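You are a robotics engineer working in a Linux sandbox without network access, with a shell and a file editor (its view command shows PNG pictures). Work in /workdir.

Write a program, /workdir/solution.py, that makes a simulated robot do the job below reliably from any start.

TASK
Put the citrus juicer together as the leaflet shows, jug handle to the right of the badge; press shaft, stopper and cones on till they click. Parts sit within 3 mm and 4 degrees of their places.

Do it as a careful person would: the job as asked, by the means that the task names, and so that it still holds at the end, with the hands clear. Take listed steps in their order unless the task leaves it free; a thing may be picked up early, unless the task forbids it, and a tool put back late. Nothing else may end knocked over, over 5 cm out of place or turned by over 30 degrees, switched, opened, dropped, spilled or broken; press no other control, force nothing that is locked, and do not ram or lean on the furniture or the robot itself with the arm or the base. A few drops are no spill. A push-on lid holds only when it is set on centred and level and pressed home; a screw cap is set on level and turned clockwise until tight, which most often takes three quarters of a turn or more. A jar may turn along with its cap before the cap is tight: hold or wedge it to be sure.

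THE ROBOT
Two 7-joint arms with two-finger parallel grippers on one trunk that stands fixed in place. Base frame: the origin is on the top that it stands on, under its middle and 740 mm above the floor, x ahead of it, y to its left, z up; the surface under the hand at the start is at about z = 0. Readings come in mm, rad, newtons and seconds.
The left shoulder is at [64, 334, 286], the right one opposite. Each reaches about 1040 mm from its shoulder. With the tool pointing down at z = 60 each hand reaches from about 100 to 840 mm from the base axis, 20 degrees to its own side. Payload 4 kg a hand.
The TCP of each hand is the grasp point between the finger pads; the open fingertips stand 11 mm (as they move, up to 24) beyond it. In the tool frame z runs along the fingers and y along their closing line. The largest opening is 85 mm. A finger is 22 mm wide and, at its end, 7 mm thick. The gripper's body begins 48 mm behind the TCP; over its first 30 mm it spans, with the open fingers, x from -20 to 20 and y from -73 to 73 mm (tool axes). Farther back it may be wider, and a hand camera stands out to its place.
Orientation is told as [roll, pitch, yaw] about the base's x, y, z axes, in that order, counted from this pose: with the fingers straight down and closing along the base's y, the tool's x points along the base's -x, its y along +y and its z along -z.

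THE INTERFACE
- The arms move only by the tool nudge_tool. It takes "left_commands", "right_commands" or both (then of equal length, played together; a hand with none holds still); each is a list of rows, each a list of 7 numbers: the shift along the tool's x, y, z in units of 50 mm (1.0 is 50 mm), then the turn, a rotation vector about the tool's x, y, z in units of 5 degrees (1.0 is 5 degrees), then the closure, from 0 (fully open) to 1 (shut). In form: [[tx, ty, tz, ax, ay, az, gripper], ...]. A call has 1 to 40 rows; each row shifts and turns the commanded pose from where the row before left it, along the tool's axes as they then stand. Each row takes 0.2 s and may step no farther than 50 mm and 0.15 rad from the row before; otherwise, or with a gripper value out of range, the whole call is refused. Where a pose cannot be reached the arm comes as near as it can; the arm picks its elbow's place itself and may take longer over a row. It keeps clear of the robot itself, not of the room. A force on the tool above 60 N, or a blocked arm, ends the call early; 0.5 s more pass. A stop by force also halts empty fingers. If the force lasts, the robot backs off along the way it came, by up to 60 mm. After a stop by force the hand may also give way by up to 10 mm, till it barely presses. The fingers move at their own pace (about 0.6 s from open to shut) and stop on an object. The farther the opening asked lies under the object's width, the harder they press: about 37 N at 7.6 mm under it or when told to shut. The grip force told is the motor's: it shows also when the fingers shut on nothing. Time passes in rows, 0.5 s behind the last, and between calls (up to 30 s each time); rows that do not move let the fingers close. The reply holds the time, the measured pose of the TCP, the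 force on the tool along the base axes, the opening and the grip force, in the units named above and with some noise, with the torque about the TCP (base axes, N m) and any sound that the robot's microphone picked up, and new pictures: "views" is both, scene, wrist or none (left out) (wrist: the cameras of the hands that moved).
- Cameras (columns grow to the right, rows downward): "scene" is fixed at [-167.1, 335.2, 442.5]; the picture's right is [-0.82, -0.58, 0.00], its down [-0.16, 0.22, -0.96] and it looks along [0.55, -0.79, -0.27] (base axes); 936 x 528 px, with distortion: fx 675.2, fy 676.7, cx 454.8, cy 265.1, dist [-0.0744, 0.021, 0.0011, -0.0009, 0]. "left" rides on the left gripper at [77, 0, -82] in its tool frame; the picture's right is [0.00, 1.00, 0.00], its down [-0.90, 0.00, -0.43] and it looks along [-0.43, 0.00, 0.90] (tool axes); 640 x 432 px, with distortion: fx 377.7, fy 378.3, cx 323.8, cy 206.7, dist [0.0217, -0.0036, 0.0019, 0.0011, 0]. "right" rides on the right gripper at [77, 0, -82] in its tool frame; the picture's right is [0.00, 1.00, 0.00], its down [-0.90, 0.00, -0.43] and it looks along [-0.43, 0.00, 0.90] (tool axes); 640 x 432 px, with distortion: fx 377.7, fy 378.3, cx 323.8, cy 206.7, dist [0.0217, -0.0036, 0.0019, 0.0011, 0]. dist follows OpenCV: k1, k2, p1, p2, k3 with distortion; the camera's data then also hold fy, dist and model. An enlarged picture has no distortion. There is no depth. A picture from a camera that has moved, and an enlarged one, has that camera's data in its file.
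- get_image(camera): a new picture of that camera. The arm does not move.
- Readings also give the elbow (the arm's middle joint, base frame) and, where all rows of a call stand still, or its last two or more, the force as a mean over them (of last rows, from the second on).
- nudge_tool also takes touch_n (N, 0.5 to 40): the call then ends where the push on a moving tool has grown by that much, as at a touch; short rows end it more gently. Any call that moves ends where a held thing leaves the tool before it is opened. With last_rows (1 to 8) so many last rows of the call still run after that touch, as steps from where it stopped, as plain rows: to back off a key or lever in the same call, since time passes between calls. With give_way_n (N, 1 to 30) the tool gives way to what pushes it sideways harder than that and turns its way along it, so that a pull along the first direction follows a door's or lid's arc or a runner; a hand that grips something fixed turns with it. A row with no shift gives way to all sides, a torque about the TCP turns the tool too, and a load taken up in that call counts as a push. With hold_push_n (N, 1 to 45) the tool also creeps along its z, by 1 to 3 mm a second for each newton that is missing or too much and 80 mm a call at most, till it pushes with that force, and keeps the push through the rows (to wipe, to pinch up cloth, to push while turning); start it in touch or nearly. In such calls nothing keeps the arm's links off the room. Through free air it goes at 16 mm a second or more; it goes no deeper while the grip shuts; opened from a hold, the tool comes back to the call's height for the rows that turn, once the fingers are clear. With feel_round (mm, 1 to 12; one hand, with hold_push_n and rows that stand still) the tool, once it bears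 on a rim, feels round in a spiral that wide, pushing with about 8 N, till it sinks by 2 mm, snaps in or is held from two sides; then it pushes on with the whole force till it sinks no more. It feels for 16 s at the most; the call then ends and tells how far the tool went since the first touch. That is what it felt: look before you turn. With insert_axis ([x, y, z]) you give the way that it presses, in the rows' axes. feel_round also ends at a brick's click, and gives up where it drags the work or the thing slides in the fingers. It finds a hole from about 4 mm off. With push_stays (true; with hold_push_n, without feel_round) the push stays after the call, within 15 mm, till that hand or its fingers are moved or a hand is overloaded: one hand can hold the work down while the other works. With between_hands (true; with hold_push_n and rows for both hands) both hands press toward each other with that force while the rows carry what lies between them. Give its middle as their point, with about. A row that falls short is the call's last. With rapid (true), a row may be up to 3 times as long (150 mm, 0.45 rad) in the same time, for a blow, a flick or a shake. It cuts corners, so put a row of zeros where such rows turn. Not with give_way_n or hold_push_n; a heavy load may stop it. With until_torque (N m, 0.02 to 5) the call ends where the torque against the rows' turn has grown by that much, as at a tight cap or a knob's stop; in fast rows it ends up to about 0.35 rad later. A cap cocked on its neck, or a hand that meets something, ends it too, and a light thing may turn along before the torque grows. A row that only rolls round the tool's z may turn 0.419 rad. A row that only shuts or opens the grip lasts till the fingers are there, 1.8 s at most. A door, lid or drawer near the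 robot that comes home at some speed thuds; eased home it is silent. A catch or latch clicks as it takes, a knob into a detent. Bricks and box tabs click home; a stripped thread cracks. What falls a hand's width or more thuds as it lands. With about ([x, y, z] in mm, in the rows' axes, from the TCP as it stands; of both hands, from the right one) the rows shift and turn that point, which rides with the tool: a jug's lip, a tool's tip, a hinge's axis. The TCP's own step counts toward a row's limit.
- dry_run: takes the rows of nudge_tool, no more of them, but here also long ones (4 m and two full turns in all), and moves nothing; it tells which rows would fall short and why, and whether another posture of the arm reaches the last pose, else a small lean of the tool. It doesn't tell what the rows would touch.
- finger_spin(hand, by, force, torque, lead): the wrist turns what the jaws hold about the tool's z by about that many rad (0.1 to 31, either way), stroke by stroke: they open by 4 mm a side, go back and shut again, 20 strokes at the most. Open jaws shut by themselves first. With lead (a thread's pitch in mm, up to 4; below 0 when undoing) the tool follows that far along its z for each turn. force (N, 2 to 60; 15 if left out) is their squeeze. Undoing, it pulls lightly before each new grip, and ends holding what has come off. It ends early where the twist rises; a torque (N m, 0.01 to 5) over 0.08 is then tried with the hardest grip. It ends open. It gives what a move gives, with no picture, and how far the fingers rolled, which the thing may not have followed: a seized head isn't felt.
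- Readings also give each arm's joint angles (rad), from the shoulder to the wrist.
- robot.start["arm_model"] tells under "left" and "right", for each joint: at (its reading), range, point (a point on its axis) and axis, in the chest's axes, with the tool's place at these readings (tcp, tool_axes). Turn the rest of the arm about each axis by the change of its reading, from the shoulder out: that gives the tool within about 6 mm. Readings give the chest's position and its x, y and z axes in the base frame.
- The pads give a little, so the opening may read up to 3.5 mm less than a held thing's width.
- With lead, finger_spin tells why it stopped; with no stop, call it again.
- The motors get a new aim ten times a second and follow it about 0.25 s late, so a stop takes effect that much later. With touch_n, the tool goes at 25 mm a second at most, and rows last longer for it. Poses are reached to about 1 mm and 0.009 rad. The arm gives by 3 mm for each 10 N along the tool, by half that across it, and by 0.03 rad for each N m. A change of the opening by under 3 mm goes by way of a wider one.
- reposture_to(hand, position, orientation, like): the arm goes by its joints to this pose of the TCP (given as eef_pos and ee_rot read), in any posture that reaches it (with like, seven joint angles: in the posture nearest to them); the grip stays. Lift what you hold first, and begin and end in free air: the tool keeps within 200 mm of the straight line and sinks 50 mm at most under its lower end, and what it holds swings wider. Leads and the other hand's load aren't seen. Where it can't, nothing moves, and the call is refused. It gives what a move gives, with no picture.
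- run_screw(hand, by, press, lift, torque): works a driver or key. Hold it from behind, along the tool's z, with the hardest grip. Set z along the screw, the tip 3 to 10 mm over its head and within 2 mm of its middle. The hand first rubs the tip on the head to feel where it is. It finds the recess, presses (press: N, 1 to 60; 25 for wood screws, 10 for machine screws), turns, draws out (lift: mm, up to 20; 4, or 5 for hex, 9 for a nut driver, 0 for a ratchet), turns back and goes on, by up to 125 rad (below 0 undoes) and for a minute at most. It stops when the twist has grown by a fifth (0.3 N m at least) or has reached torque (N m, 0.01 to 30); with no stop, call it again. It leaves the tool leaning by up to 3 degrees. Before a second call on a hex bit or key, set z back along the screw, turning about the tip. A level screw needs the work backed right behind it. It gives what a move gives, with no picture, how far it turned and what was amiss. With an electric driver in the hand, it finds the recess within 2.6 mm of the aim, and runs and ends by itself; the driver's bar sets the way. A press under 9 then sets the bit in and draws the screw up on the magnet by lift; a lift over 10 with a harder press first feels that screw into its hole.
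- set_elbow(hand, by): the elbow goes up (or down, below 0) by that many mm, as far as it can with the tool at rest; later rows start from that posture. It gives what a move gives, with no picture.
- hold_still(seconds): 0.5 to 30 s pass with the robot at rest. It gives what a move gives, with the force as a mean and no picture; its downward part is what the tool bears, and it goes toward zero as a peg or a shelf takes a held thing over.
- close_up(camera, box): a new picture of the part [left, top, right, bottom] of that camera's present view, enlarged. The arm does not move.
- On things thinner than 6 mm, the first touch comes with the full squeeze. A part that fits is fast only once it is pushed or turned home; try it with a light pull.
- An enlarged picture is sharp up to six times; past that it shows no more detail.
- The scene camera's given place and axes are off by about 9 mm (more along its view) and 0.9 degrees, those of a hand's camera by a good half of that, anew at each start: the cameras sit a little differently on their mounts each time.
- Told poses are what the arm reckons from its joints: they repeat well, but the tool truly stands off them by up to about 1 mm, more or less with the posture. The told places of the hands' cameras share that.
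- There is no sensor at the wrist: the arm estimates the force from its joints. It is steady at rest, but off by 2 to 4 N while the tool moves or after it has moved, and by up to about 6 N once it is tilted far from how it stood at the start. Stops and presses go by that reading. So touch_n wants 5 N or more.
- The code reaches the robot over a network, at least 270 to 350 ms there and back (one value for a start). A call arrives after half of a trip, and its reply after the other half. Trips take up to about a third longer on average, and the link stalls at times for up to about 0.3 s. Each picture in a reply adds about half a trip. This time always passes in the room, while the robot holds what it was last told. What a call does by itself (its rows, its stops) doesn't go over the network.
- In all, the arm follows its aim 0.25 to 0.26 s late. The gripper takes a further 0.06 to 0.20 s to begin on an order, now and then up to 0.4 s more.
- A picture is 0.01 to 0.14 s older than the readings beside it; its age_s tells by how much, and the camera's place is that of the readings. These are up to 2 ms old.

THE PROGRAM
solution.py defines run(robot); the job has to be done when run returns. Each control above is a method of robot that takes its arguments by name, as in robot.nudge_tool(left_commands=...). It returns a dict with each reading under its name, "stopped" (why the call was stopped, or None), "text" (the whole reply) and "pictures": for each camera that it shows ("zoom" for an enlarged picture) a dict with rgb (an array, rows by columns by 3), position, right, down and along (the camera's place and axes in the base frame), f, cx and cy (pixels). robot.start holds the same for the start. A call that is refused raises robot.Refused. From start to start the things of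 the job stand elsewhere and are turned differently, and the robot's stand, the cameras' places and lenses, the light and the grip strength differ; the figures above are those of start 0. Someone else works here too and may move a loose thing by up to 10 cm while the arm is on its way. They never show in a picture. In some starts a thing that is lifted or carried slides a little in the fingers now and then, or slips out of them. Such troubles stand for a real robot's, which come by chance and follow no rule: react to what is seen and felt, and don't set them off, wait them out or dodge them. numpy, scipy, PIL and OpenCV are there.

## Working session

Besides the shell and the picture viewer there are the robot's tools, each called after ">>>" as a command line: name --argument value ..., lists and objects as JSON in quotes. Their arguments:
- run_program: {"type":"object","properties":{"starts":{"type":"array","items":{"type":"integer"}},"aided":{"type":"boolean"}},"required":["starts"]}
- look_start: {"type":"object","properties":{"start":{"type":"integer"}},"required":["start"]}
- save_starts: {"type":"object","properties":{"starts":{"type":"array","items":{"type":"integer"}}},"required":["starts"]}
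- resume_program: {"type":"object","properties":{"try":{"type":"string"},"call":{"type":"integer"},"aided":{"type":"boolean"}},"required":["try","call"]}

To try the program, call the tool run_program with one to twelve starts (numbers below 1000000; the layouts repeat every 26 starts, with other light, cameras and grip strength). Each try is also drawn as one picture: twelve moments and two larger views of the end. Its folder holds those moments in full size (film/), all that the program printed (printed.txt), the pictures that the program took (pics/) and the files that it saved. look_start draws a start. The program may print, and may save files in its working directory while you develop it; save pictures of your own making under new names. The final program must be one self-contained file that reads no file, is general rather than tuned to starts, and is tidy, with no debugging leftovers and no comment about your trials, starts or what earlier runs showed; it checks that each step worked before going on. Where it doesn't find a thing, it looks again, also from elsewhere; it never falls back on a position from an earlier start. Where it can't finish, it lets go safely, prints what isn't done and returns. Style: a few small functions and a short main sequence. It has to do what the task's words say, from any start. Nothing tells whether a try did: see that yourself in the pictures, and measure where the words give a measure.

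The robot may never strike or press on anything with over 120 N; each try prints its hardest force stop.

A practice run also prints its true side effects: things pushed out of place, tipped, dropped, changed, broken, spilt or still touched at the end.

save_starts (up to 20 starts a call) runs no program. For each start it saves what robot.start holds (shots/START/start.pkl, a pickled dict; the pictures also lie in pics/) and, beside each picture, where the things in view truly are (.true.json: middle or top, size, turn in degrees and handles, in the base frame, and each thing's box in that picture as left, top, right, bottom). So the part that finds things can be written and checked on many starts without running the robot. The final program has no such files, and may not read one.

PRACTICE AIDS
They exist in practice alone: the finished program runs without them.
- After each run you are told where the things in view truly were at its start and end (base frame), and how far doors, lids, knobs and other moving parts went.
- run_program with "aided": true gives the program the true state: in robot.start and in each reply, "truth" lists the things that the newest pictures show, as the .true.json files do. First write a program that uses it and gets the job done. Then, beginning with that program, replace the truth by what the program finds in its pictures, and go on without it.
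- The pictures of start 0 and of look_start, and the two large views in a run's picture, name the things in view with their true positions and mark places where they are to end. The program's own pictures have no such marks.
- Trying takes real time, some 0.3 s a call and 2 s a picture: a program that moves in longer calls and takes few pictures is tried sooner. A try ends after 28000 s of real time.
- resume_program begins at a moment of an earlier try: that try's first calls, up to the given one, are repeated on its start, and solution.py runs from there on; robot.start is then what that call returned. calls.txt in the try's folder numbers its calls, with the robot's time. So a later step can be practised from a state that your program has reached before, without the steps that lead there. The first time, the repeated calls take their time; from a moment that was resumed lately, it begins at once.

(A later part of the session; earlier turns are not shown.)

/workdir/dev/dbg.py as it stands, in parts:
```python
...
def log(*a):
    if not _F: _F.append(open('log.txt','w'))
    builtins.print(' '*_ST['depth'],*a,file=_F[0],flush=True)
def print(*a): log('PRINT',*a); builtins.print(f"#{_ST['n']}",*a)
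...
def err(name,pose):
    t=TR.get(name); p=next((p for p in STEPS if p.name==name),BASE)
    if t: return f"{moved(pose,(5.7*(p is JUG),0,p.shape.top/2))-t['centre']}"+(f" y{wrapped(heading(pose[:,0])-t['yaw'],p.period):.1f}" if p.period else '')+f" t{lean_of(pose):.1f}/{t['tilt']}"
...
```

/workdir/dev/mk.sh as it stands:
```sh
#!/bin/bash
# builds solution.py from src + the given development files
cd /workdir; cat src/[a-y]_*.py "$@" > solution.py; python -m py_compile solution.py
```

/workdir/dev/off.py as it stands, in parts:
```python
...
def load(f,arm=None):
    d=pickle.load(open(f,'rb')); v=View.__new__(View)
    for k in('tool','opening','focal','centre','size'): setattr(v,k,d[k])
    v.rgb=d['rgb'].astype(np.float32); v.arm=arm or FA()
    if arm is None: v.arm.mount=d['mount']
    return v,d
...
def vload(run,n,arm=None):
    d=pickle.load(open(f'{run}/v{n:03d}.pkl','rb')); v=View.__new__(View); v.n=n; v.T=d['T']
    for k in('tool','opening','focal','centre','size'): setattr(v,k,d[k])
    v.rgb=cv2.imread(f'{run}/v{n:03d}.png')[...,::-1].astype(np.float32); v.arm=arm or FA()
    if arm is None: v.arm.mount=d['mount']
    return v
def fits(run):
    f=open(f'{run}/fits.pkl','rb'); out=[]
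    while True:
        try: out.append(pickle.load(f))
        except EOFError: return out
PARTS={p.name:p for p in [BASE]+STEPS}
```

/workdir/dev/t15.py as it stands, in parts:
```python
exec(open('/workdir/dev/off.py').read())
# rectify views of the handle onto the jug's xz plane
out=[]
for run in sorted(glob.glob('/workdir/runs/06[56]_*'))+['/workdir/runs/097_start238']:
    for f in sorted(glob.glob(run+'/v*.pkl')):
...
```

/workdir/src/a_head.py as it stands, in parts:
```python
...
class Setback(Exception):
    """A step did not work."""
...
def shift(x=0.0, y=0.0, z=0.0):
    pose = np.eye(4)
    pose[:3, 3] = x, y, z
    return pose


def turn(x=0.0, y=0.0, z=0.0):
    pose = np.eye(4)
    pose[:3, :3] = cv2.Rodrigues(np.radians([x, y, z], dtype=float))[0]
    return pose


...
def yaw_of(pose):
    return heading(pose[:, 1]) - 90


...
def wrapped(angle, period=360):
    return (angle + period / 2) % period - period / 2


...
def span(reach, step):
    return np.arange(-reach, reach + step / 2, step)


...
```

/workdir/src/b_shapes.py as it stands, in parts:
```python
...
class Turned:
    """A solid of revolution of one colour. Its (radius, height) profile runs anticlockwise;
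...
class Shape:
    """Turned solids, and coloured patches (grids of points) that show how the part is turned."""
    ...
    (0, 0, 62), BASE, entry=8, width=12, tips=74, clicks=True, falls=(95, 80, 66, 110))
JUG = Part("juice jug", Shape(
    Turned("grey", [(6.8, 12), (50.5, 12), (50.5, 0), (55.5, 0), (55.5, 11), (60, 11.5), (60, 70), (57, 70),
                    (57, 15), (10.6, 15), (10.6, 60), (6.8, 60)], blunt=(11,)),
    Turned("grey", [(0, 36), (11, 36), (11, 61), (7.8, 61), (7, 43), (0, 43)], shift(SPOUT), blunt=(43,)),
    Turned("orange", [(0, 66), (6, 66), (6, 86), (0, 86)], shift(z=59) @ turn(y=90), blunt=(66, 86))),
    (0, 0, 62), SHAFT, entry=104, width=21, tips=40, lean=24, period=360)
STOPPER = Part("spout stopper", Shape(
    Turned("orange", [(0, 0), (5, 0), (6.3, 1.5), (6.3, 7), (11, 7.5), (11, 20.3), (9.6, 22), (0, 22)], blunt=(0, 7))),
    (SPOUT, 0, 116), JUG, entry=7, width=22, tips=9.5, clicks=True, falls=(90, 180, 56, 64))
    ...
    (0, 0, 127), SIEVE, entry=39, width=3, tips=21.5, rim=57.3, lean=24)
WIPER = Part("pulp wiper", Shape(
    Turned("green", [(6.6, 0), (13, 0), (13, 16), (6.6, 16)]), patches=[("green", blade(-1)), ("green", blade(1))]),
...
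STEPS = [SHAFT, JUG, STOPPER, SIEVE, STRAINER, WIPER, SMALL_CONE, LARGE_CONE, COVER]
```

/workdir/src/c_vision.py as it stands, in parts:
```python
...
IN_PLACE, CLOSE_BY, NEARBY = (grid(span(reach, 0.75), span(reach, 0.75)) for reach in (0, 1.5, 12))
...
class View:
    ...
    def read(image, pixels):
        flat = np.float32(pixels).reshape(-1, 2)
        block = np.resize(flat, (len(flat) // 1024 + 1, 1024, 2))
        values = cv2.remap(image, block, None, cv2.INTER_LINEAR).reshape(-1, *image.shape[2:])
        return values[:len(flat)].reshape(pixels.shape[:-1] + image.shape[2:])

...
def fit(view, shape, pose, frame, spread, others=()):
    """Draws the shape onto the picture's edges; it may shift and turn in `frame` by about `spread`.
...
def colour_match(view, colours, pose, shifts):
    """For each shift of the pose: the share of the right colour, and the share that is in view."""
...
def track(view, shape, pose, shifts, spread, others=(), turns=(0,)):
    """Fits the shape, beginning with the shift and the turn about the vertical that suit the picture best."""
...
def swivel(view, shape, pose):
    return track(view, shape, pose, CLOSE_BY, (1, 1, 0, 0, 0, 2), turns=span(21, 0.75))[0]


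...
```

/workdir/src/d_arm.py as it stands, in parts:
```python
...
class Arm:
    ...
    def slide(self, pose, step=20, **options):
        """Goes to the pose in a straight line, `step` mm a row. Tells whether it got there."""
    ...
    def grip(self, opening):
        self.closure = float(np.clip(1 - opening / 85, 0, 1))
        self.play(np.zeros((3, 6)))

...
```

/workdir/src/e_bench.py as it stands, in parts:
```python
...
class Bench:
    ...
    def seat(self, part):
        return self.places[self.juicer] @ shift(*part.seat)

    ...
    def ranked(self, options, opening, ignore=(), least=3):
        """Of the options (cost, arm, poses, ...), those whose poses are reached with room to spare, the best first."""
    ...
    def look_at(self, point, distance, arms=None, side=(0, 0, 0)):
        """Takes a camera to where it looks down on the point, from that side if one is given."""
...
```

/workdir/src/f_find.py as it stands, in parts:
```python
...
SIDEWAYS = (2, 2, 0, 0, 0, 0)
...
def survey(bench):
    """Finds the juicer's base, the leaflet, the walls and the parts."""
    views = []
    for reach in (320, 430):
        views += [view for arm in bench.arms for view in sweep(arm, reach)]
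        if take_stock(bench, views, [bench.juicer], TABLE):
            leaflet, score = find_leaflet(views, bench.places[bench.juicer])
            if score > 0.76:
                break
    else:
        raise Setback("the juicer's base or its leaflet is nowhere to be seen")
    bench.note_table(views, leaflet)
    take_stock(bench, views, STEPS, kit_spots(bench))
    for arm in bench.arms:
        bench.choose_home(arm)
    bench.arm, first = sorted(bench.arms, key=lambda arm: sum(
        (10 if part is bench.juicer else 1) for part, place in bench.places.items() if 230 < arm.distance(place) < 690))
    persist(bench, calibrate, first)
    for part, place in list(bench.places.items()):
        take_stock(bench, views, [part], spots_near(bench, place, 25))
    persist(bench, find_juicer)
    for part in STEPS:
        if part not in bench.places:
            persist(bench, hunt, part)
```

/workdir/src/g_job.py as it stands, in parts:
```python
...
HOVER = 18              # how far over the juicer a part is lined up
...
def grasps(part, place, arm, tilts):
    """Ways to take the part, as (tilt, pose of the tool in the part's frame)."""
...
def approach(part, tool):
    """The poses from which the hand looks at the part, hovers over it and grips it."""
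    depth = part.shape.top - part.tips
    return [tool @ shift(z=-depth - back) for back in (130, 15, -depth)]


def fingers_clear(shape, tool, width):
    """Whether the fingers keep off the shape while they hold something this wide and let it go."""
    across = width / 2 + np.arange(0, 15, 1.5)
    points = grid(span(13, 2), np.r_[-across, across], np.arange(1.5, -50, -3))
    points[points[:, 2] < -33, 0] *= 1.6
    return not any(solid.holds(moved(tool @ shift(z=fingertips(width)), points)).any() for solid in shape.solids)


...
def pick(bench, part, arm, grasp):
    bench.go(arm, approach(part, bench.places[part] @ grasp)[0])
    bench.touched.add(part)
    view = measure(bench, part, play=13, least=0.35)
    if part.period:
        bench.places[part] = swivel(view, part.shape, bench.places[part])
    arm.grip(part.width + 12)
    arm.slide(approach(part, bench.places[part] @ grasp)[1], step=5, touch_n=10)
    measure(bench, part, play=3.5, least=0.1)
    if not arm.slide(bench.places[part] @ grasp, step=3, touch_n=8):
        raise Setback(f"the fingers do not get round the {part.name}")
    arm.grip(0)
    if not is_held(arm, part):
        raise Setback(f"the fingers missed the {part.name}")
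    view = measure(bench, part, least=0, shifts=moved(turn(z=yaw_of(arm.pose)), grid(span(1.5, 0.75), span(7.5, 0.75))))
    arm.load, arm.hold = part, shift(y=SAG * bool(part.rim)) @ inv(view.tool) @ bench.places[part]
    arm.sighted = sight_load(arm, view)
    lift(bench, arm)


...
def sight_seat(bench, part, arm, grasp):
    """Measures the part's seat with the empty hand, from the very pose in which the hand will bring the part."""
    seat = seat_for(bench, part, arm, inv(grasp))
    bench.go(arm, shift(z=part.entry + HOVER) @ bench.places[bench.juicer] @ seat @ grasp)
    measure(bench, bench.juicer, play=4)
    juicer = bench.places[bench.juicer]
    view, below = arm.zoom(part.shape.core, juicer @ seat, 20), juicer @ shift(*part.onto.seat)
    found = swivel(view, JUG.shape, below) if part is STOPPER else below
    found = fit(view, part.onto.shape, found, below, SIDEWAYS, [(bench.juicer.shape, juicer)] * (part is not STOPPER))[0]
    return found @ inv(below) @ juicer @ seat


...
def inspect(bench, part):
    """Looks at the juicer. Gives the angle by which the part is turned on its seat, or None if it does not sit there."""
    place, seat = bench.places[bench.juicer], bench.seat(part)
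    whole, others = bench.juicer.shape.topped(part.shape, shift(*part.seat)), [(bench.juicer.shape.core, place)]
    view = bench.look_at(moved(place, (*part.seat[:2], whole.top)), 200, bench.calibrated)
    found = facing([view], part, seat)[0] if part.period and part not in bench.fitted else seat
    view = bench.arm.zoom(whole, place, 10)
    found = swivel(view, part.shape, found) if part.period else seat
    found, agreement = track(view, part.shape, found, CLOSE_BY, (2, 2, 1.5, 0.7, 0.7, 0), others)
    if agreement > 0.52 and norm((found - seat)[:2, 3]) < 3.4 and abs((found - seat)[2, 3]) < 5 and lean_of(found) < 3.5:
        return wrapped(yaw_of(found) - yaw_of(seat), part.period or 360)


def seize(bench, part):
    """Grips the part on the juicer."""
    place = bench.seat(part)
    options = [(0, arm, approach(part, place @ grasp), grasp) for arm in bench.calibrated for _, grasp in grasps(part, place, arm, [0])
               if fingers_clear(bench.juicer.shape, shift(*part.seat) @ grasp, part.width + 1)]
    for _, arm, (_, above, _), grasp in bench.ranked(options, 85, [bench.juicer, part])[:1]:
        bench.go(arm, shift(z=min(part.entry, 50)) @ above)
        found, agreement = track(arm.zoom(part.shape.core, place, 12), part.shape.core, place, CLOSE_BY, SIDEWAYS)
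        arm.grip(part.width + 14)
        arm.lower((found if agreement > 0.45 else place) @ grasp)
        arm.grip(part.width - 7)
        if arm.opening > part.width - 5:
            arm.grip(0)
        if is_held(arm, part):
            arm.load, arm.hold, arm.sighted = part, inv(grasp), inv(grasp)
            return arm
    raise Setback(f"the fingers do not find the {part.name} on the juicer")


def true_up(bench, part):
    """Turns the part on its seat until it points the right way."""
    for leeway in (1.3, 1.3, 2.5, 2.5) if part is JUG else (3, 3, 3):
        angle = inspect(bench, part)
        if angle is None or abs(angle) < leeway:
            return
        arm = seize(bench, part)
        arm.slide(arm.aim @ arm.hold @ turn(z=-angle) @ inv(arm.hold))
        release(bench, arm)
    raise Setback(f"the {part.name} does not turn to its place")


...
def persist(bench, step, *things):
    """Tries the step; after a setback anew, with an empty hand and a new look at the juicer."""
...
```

View /workdir/dev/v.png

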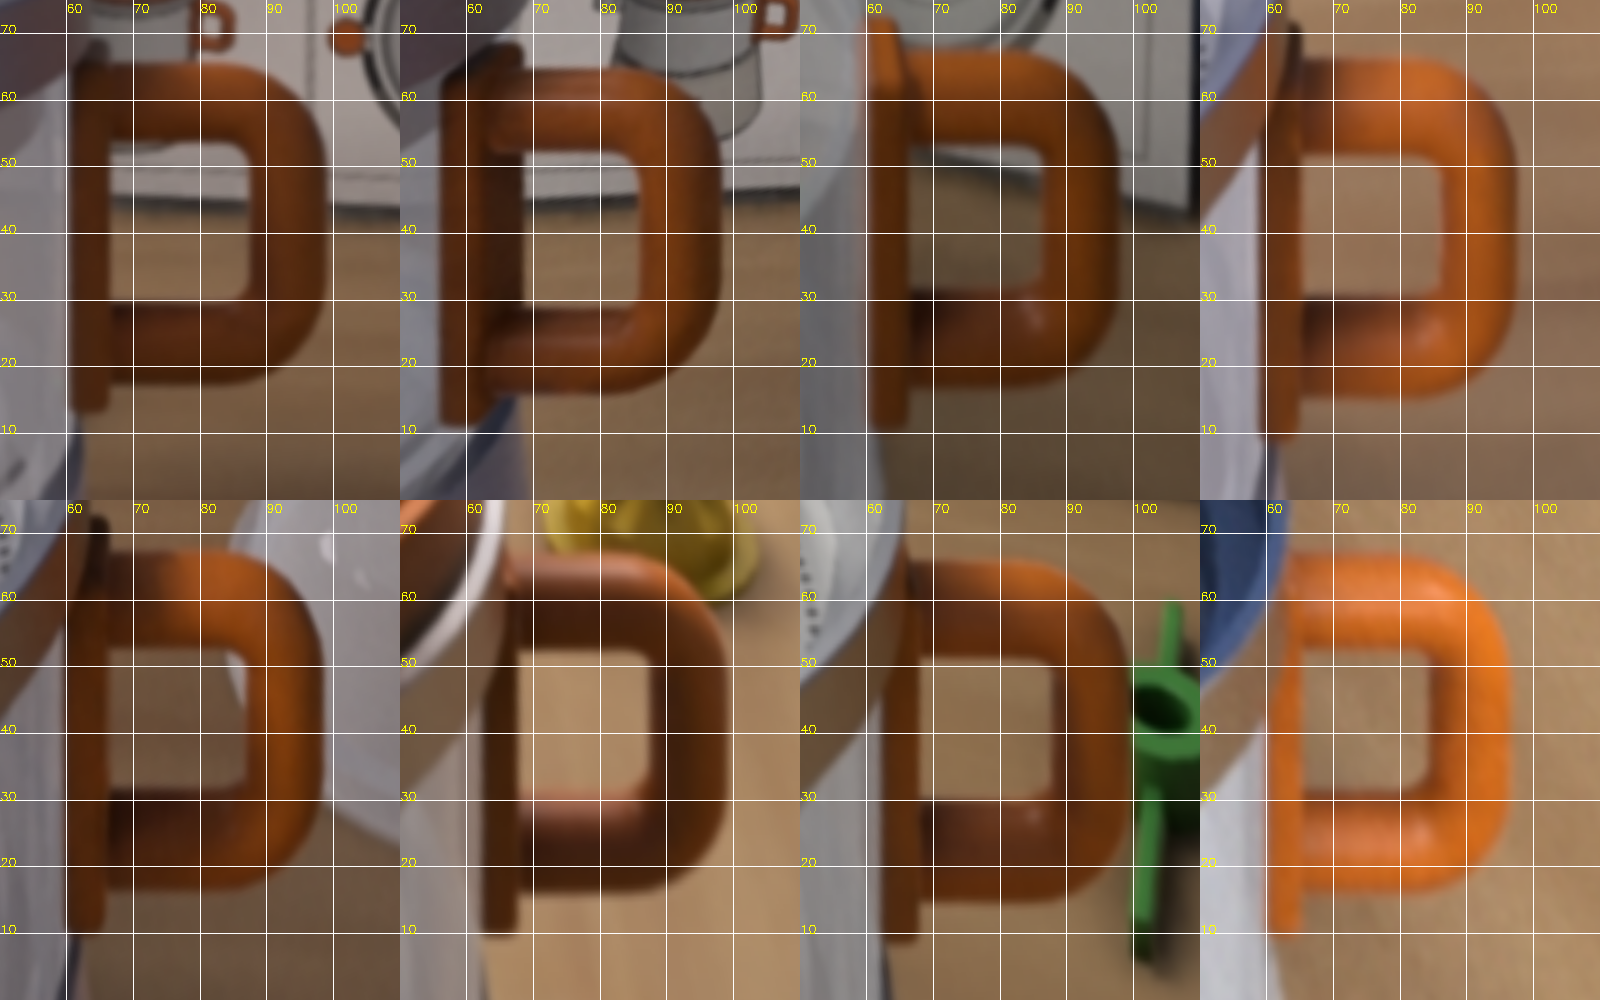

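```bash
cd /workdir; cp -r src dev/src_075; python3 - <<'E'
def rep(f,a,b):
    s=open(f).read(); assert s.count(a)==1,(f,a,s.count(a)); open(f,'w').write(s.replace(a,b))
rep('src/b_shapes.py','''    Turned("orange", [(0, 66), (6, 66)''','''    Turned("orange", [(0, 27), (5.6, 27), (5.6, 55), (0, 55)], shift(92.5), blunt=(27, 55)),
    Turned("orange", [(0, 66), (6, 66)''')
rep('src/f_find.py','''    persist(bench, calibrate, first)
    for part, place in list(bench.places.items()):
''','''    persist(bench, calibrate, first)
    if JUG in bench.places:     # its handle may have been hidden so far
        views.append(bench.look_at(bench.places[JUG][:3, 3], 460))
    for part, place in list(bench.places.items()):
''')
rep('src/g_job.py','''        bench.places[part] = swivel(view, part.shape, bench.places[part])
    arm.grip(part.width + 12)''','''        bench.places[part] = swivel(view, part.shape, bench.places[part])
        right, seen = colour_match(view, part.shape.colours[-1:], bench.places[part], IN_PLACE)
        if seen > 0.5 and right < 0.2:
            raise Setback(f"the {part.name} does not point the way it seemed to")
    arm.grip(part.width + 12)''')
rep('src/g_job.py','''    found = fit(view, part.onto.shape, found, below, SIDEWAYS, [(bench.juicer.shape, juicer)] * (part is not STOPPER))[0]
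''','''    found, agreement = fit(view, part.onto.shape, found, below, SIDEWAYS, [(bench.juicer.shape, juicer)] * (part is not STOPPER))
    if agreement < 0.25:
        raise Setback(f"the seat of the {part.name} is not where it should be")
''')
rep('src/g_job.py','''if part.period and part not in bench.fitted else seat''','''if part.period and part not in bench.fitted[:-1] else seat''')
rep('src/g_job.py','''def seize(bench, part):
    """Grips the part on the juicer."""
    place = bench.seat(part)
    options = [(0, arm, approach(part, place @ grasp), grasp) for arm in bench.calibrated for _, grasp in grasps(part, place, arm, [0])
               if fingers_clear(bench.juicer.shape, shift(*part.seat) @ grasp, part.width + 1)]
    for _, arm, (_, above, _), grasp in''','''def seize(bench, part, angle=0, twist=0):
    """Grips the part that sits on the juicer turned by the angle, so that the hand has room for the twist."""
    place = bench.seat(part) @ turn(z=angle)
    options = [(0, arm, approach(part, place @ grasp) + [place @ turn(z=twist * k / 3) @ grasp for k in (1, 2, 3)], grasp)
               for arm in bench.calibrated for _, grasp in grasps(part, place, arm, [0])
               if fingers_clear(bench.juicer.shape, shift(*part.seat) @ turn(z=angle) @ grasp, part.width + 1)]
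    for _, arm, (_, above, *_), grasp in''')
rep('src/g_job.py','''        arm = seize(bench, part)
        arm.slide(arm.aim @ arm.hold @ turn(z=-angle) @ inv(arm.hold))''','''        twist = np.clip(-angle, -75, 75)
        arm = seize(bench, part, angle, twist)
        arm.slide(arm.aim @ arm.hold @ turn(z=twist) @ inv(arm.hold))''')
E
cat > dev/t16.py <<'E'
exec(open('/workdir/dev/off.py').read())
import re
OLD=Shape(*[s for i,s in enumerate(JUG.shape.solids) if i!=2])
rows=[];cm=[]
for run in sorted(glob.glob('/workdir/runs/06[56]_*')+glob.glob('/workdir/runs/054_*'))+['/workdir/runs/097_start238']:
    for n,name,k,before,after,frame,spread,mount in fits(run):
        if tuple(spread)!=(1,1,0,0,0,2) or name not in('juice jug','pulp wiper'): continue
        v=vload(run,n); t=v.T[name]; p=PARTS[name]
        if after[2,3]<3:
            r,s=colour_match(v,p.shape.colours[-1:],after,IN_PLACE); cm.append((round(float(r[0]),2),round(float(s[0]),2),name,run[-12:],n))
        if p is JUG and '097' not in run:
            o=track(v,OLD,before,CLOSE_BY,spread,turns=span(6,.75)); w=track(v,JUG.shape,before,CLOSE_BY,spread,turns=span(6,.75))
            rows.append((wrapped(yaw_of(o[0])-t['yaw']),wrapped(yaw_of(w[0])-t['yaw']),o[1],w[1],after[2,3]))
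R=np.array(rows)
for sel in R[:,4]<3,R[:,4]>3:
    Q=R[sel]; print(len(Q),'rms',np.sqrt((Q[:,:2]**2).mean(0)),'max',np.abs(Q[:,:2]).max(0),'agr',Q[:,2:4].mean(0),Q[:,2:4].min(0))
print(len(cm),sorted(cm)[:8])
E
time python3 dev/t16.py
```

```text
78 rms [2.46 2.43] max [12.14 11.5 ] agr [0.69 0.68] [0.49 0.49]
137 rms [13.38 13.28] max [156.59 155.39] agr [0.61 0.61] [0.13 0.12]
133 [(0.0, 0.0, 'juice jug', '/054_start63', 161), (0.0, 0.0, 'juice jug', '/054_start64', 157), (0.0, 0.0, 'juice jug', '/054_start64', 160), (0.0, 0.0, 'juice jug', '/054_start71', 161), (0.0, 0.0, 'juice jug', '/054_start71', 164), (0.0, 0.0, 'juice jug', '/054_start75', 249), (0.0, 0.0, 'juice jug', '/054_start75', 252), (0.0, 0.0, 'juice jug', '065_start110', 104)]
real	1m58.456s
user	1m57.759s
sys	0m0.756s
```

```bash
cd /workdir; cat >> dev/t16.py <<'E'
pickle.dump((R,cm),open('/tmp/t16.pkl','wb'))
for sel in R[:,4]<3,R[:,4]>3:
    Q=R[sel]; print('pct',np.percentile(np.abs(Q[:,:2]),[50,80,90,95],axis=0).T, 'agr drop',np.percentile(Q[:,3]-Q[:,2],[0,5,50,95]))
print([c for c in sorted(cm) if c[1]>.5][:8])
print([c for c in sorted(cm) if c[1]<=.5])
E
sed -i 's/o\[1\],w\[1\],after\[2,3\]))/o[1],w[1],after[2,3])); abs(rows[-1][1])>3 and print(run[-12:],n,np.array(rows[-1]),t["centre"],after[:3,3])/' dev/t16.py; python3 dev/t16.py
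```

```text
/054_start75 269 [156.59 155.39   0.13   0.12  62.  ] [278.0, -971.0, 35.0] [ 288.28 -672.     62.  ]
065_start113 99 [8.53 9.59 0.6  0.55 0.  ] [317.0, -447.0, 35.0] [ 320.85 -442.4     0.  ]
065_start114 101 [10.31  8.5   0.6   0.55  0.  ] [176.0, -135.0, 35.0] [ 182.56 -134.55    0.  ]
065_start115 97 [-12.14 -11.38   0.67   0.6    0.  ] [322.0, -566.0, 35.0] [ 315.38 -565.5     0.  ]
065_start117 112 [0.02 4.67 0.71 0.65 0.  ] [201.0, -145.0, 35.0] [ 206.23 -146.98    0.  ]
065_start121 114 [-11.52 -11.5    0.7    0.62   0.  ] [169.0, -157.0, 35.0] [ 172.22 -152.09    0.  ]
78 rms [2.46 2.43] max [12.14 11.5 ] agr [0.69 0.68] [0.49 0.49]
137 rms [13.38 13.28] max [156.59 155.39] agr [0.61 0.61] [0.13 0.12]
133 [(0.0, 0.0, 'juice jug', '/054_start63', 161), (0.0, 0.0, 'juice jug', '/054_start64', 157), (0.0, 0.0, 'juice jug', '/054_start64', 160), (0.0, 0.0, 'juice jug', '/054_start71', 161), (0.0, 0.0, 'juice jug', '/054_start71', 164), (0.0, 0.0, 'juice jug', '/054_start75', 249), (0.0, 0.0, 'juice jug', '/054_start75', 252), (0.0, 0.0, 'juice jug', '065_start110', 104)]
pct [[0.32 0.52 0.76 2.26]
 [0.32 0.55 0.84 5.24]] agr drop [-0.08 -0.05  0.    0.02]
pct [[0.35 0.5  0.63 0.72]
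 [0.34 0.5  0.61 0.73]] agr drop [-0.03 -0.02  0.    0.02]
[(0.0, 1.0, 'juice jug', '097_start238', 93), (0.42, 1.0, 'juice jug', '065_start113', 99), (0.51, 0.87, 'juice jug', '065_start115', 97), (0.54, 0.68, 'juice jug', '/054_start63', 158), (0.55, 0.9, 'juice jug', '065_start121', 114), (0.57, 0.93, 'juice jug', '065_start114', 101), (0.65, 1.0, 'juice jug', '065_start118', 116), (0.68, 1.0, 'pulp wiper', '065_start112', 270)]
[(0.0, 0.0, 'juice jug', '/054_start63', 161), (0.0, 0.0, 'juice jug', '/054_start64', 157), (0.0, 0.0, 'juice jug', '/054_start64', 160), (0.0, 0.0, 'juice jug', '/054_start71', 161), (0.0, 0.0, 'juice jug', '/054_start71', 164), (0.0, 0.0, 'juice jug', '/054_start75', 249), (0.0, 0.0, 'juice jug', '/054_start75', 252), (0.0, 0.0, 'juice jug', '065_start110', 104), (0.0, 0.0, 'juice jug', '065_start116', 133), (0.0, 0.0, 'juice jug', '065_start118', 119), (0.0, 0.0, 'juice jug', '065_start119', 133), (0.0, 0.0, 'juice jug', '065_start119', 136), (0.57, 0.31, 'pulp wiper', '065_start117', 251), (0.8, 0.21, 'pulp wiper', '065_start112', 276), (0.81, 0.17, 'pulp wiper', '065_start119', 303)]
```

```bash
cd /workdir; cat > dev/t17.py <<'E'
exec(open('/workdir/dev/off.py').read())
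import re
OLD=Shape(*[s for i,s in enumerate(JUG.shape.solids) if i!=2]); rng=np.random.default_rng(0); rows=[]
for run in sorted(glob.glob('/workdir/runs/06[56]_*')+glob.glob('/workdir/runs/05[0-4]_*'))+['/workdir/runs/097_start238']:
    if not os.path.exists(run+'/log.txt'): continue
    for name,n,agr in re.findall(r'> pick (juice jug|pulp wiper)[^>]*?fit v(\d+) .*?agr (\S+)',open(run+'/log.txt').read()):
        if float(agr)<.35: continue
        v=vload(run,int(n)); t=v.T[name]; p=PARTS[name]
        P=shift(*t['centre'][:2])@turn(z=t['yaw'])@shift(-5.7*(p is JUG))@turn(z=rng.uniform(-12,12)); r=[]
        for sh in (OLD,JUG.shape) if p is JUG else (p.shape,)*2:
            Q=swivel(v,sh,track(v,sh,P,NEARBY/3,SIDEWAYS)[0]); r.append(wrapped(yaw_of(Q)-t['yaw']))
        c=colour_match(v,p.shape.colours[-1:],Q,IN_PLACE); rows.append(r+[c[0][0],c[1][0],p is JUG])
        if np.abs(r).max()>1.2 or min(c[0][0],c[1][0])<.7: print(run[-12:],n,name,np.array(rows[-1]))
R=np.array(rows); J=R[R[:,4]>0]; print(len(R),len(J),np.sqrt((J[:,:2]**2).mean(0)))
E
python3 dev/t17.py
```

```text
70 44 [0.37 0.37]
```

```bash
cd /workdir; cat > dev/e8.py <<'E'

# ---- experiment: wrong beliefs about turns
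ONLY=STEPS[:6]
_survey=survey
def survey(bench):
    _survey(bench); log('SURVEY jug',err(JUG.name,bench.places[JUG])); bench.places[JUG]=bench.places[JUG]@turn(z=100); del STEPS[6:]
_insert=insert
def insert(bench,arm,seat):
    if arm.load.period:
        for a in (150,-150,110,-110,60,-60) if arm.load is JUG else (70,-70):
            s=seat@turn(z=a)
            if bench.ranked([(0,arm,[shift(z=r)@s@inv(arm.hold) for r in (arm.load.entry+HOVER,0)])],85,[bench.juicer,arm.load]): seat=s; print('turned',a); break
    _insert(bench,arm,seat)
E
dev/mk.sh dev/dbg.py dev/e8.py
```

```text
(no output)
```

>>> run_program --starts '[238,237,243,239]' --aided true

```text
start 238: the program ran to its end; ended at 983 s after 445 calls; force stops 0; side effects: none; picture: runs/098_start238/film.png
truly, at the start (base frame, mm): juicer base middle [337.0, -177.0, 35.0], turned 87.0 degrees; juice jug middle [262.0, -430.0, 35.0], turned -109.0 degrees; fine juice sieve middle [145.0, 58.0, 14.0], turned -83.0 degrees; pulp strainer middle [365.0, 82.0, 17.0], turned -92.0 degrees; pulp wiper middle [460.0, -58.0, 8.0], turned -179.0 degrees; dust cover middle [458.0, -391.0, 37.0], turned -91.0 degrees; drive shaft middle [455.0, 188.0, 52.0], turned 38.0 degrees; spout stopper middle [303.0, -16.0, 11.0], turned 144.0 degrees; small reamer cone middle [343.0, 203.0, 20.0], turned -54.0 degrees; large reamer cone middle [351.0, -633.0, 27.0], turned -152.0 degrees; press spindle middle [325.0, 335.0, 31.0], turned -90.0 degrees; spindle holder middle [325.0, 335.0, 15.0], turned -90.0 degrees; juicer leaflet middle [629.0, -160.0, 133.0], turned -90.0 degrees; wooden leg middle [300.0, 420.0, 30.0], turned -90.0 degrees
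truly, at the end (base frame, mm): juicer base middle [337.0, -177.0, 35.0], turned 87.0 degrees; juice jug middle [337.0, -171.0, 97.0], turned 86.0 degrees; fine juice sieve middle [336.0, -177.0, 133.0], turned -103.0 degrees; pulp strainer middle [336.0, -178.0, 144.0], turned -96.0 degrees; pulp wiper middle [337.0, -177.0, 138.0], turned -94.0 degrees; dust cover middle [458.0, -391.0, 37.0], turned -91.0 degrees; drive shaft middle [337.0, -177.0, 114.0], turned 64.0 degrees; spout stopper middle [331.0, -254.0, 127.0], turned -20.0 degrees; small reamer cone middle [343.0, 203.0, 20.0], turned -54.0 degrees; large reamer cone middle [351.0, -633.0, 27.0], turned -152.0 degrees; wooden leg middle [300.0, 540.0, 30.0], turned -90.0 degrees; wooden leg middle [300.0, 480.0, 30.0], turned -90.0 degrees; pasta press base middle [320.0, 670.0, 48.0], turned -90.0 degrees; thumb nut middle [235.0, 480.0, 7.0], turned -90.0 degrees
#93 Setback: the juice jug does not point the way it seemed to
#118 turned 150
#370 ['heard: pop'] pulp strainer
#410 turned 70
#445 ALL GOOD []

start 237: the program ran to its end; ended at 947 s after 447 calls; force stops 0; side effects: none; picture: runs/098_start237/film.png
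truly, at the start (base frame, mm): juicer base middle [212.0, 129.0, 35.0], turned -156.0 degrees; juice jug middle [133.0, -121.0, 35.0], turned 91.0 degrees; fine juice sieve middle [216.0, 422.0, 14.0], turned 79.0 degrees; pulp strainer middle [394.0, 302.0, 17.0], turned -89.0 degrees; pulp wiper middle [375.0, 150.0, 8.0], turned 58.0 degrees; dust cover middle [337.0, -71.0, 37.0], turned -56.0 degrees; drive shaft middle [341.0, 409.0, 52.0], turned 33.0 degrees; spout stopper middle [288.0, 307.0, 11.0], turned -158.0 degrees; small reamer cone middle [542.0, 373.0, 20.0], turned 149.0 degrees; large reamer cone middle [464.0, -233.0, 27.0], turned 18.0 degrees; juicer leaflet middle [579.0, 90.0, 133.0], turned -90.0 degrees; press spindle middle [275.0, 585.0, 31.0], turned -90.0 degrees; spindle holder middle [275.0, 585.0, 15.0], turned -90.0 degrees; wooden leg middle [250.0, 670.0, 30.0], turned -90.0 degrees; wooden leg middle [250.0, 730.0, 30.0], turned -90.0 degrees; three-armed plate middle [377.0, 735.0, 9.0], turned -90.0 degrees
truly, at the end (base frame, mm): juicer base middle [212.0, 129.0, 35.0], turned -156.0 degrees; juice jug middle [206.0, 128.0, 97.0], turned -156.0 degrees; fine juice sieve middle [212.0, 129.0, 133.0], turned 132.0 degrees; pulp strainer middle [212.0, 130.0, 144.0], turned 25.0 degrees; pulp wiper middle [211.0, 130.0, 138.0], turned 25.0 degrees; dust cover middle [337.0, -71.0, 37.0], turned -56.0 degrees; drive shaft middle [212.0, 129.0, 114.0], turned 27.0 degrees; spout stopper middle [282.0, 162.0, 127.0], turned 31.0 degrees; small reamer cone middle [542.0, 373.0, 20.0], turned 149.0 degrees; large reamer cone middle [464.0, -233.0, 27.0], turned 18.0 degrees; press spindle middle [275.0, 585.0, 31.0], turned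 -90.0 degrees; spindle holder middle [275.0, 585.0, 15.0], turned -90.0 degrees
#95 Setback: the juice jug does not point the way it seemed to
#120 turned 150
#163 ['heard: pop'] juice jug
#258 ['heard: pop'] spout stopper
#390 turned 70
#415 ['heard: pop'] pulp wiper
#447 ALL GOOD []

start 243: the program ran to its end; ended at 793 s after 332 calls; force stops 0; side effects: none; picture: runs/098_start243/film.png
truly, at the start (base frame, mm): juicer base middle [279.0, -189.0, 35.0], turned -46.0 degrees; juice jug middle [317.0, -447.0, 35.0], turned -126.0 degrees; fine juice sieve middle [126.0, -92.0, 14.0], turned -71.0 degrees; pulp strainer middle [214.0, 60.0, 17.0], turned -37.0 degrees; pulp wiper middle [342.0, -40.0, 8.0], turned 70.0 degrees; dust cover middle [463.0, -251.0, 37.0], turned -63.0 degrees; drive shaft middle [227.0, 223.0, 52.0], turned 140.0 degrees; spout stopper middle [424.0, -89.0, 11.0], turned -130.0 degrees; small reamer cone middle [98.0, 173.0, 20.0], turned 0.0 degrees; large reamer cone middle [580.0, -478.0, 27.0], turned -30.0 degrees; juicer leaflet middle [452.0, 85.0, 133.0], turned -45.0 degrees
truly, at the end (base frame, mm): juicer base middle [279.0, -189.0, 35.0], turned -46.0 degrees; juice jug middle [283.0, -193.0, 97.0], turned -46.0 degrees; fine juice sieve middle [280.0, -189.0, 133.0], turned 48.0 degrees; pulp strainer middle [280.0, -189.0, 144.0], turned -99.0 degrees; pulp wiper middle [279.0, -189.0, 138.0], turned -46.0 degrees; dust cover middle [463.0, -251.0, 37.0], turned -63.0 degrees; drive shaft middle [279.0, -189.0, 114.0], turned 152.0 degrees; spout stopper middle [226.0, -133.0, 127.0], turned -85.0 degrees; small reamer cone middle [98.0, 173.0, 20.0], turned 0.0 degrees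; large reamer cone middle [580.0, -478.0, 27.0], turned -30.0 degrees; juicer leaflet middle [452.0, 85.0, 133.0], turned -45.0 degrees
#94 Setback: the juice jug does not point the way it seemed to
#119 turned 150
#297 turned 70
#332 ALL GOOD []

start 239: the program ran to its end; ended at 718 s after 319 calls; force stops 0; side effects: none; picture: runs/098_start239/film.png
truly, at the start (base frame, mm): juicer base middle [268.0, -689.0, 35.0], turned -95.0 degrees; juice jug middle [154.0, -948.0, 35.0], turned 109.0 degrees; fine juice sieve middle [297.0, -517.0, 14.0], turned -96.0 degrees; pulp strainer middle [466.0, -409.0, 17.0], turned -133.0 degrees; pulp wiper middle [493.0, -684.0, 8.0], turned -87.0 degrees; dust cover middle [399.0, -911.0, 37.0], turned -117.0 degrees; drive shaft middle [409.0, -608.0, 52.0], turned 169.0 degrees; spout stopper middle [387.0, -790.0, 11.0], turned 156.0 degrees; small reamer cone middle [209.0, -394.0, 20.0], turned 116.0 degrees; large reamer cone middle [301.0, -1166.0, 27.0], turned -69.0 degrees; pasta press leaflet middle [629.0, 70.0, 133.0], turned -90.0 degrees; three-armed plate middle [427.0, -115.0, 9.0], turned -90.0 degrees; wooden leg middle [300.0, -120.0, 30.0], turned -90.0 degrees; pasta press base middle [320.0, 70.0, 48.0], turned -90.0 degrees; wooden leg middle [300.0, -180.0, 30.0], turned -90.0 degrees; press spindle middle [325.0, -265.0, 31.0], turned -90.0 degrees
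truly, at the end (base frame, mm): juicer base middle [268.0, -689.0, 35.0], turned -95.0 degrees; juice jug middle [268.0, -694.0, 97.0], turned -94.0 degrees; fine juice sieve middle [268.0, -688.0, 133.0], turned -27.0 degrees; pulp strainer middle [268.0, -688.0, 144.0], turned 163.0 degrees; pulp wiper middle [268.0, -688.0, 138.0], turned -94.0 degrees; dust cover middle [399.0, -911.0, 37.0], turned -117.0 degrees; drive shaft middle [268.0, -689.0, 114.0], turned 151.0 degrees; spout stopper middle [274.0, -611.0, 127.0], turned 170.0 degrees; small reamer cone middle [209.0, -394.0, 20.0], turned 116.0 degrees; large reamer cone middle [301.0, -1166.0, 27.0], turned -69.0 degrees
#93 Setback: the juice jug does not point the way it seemed to
#118 turned 150
#284 turned 70
#319 ALL GOOD []
```

```bash
cd /workdir; dev/mk.sh dev/dbg.py
```

```text
(no output)
```

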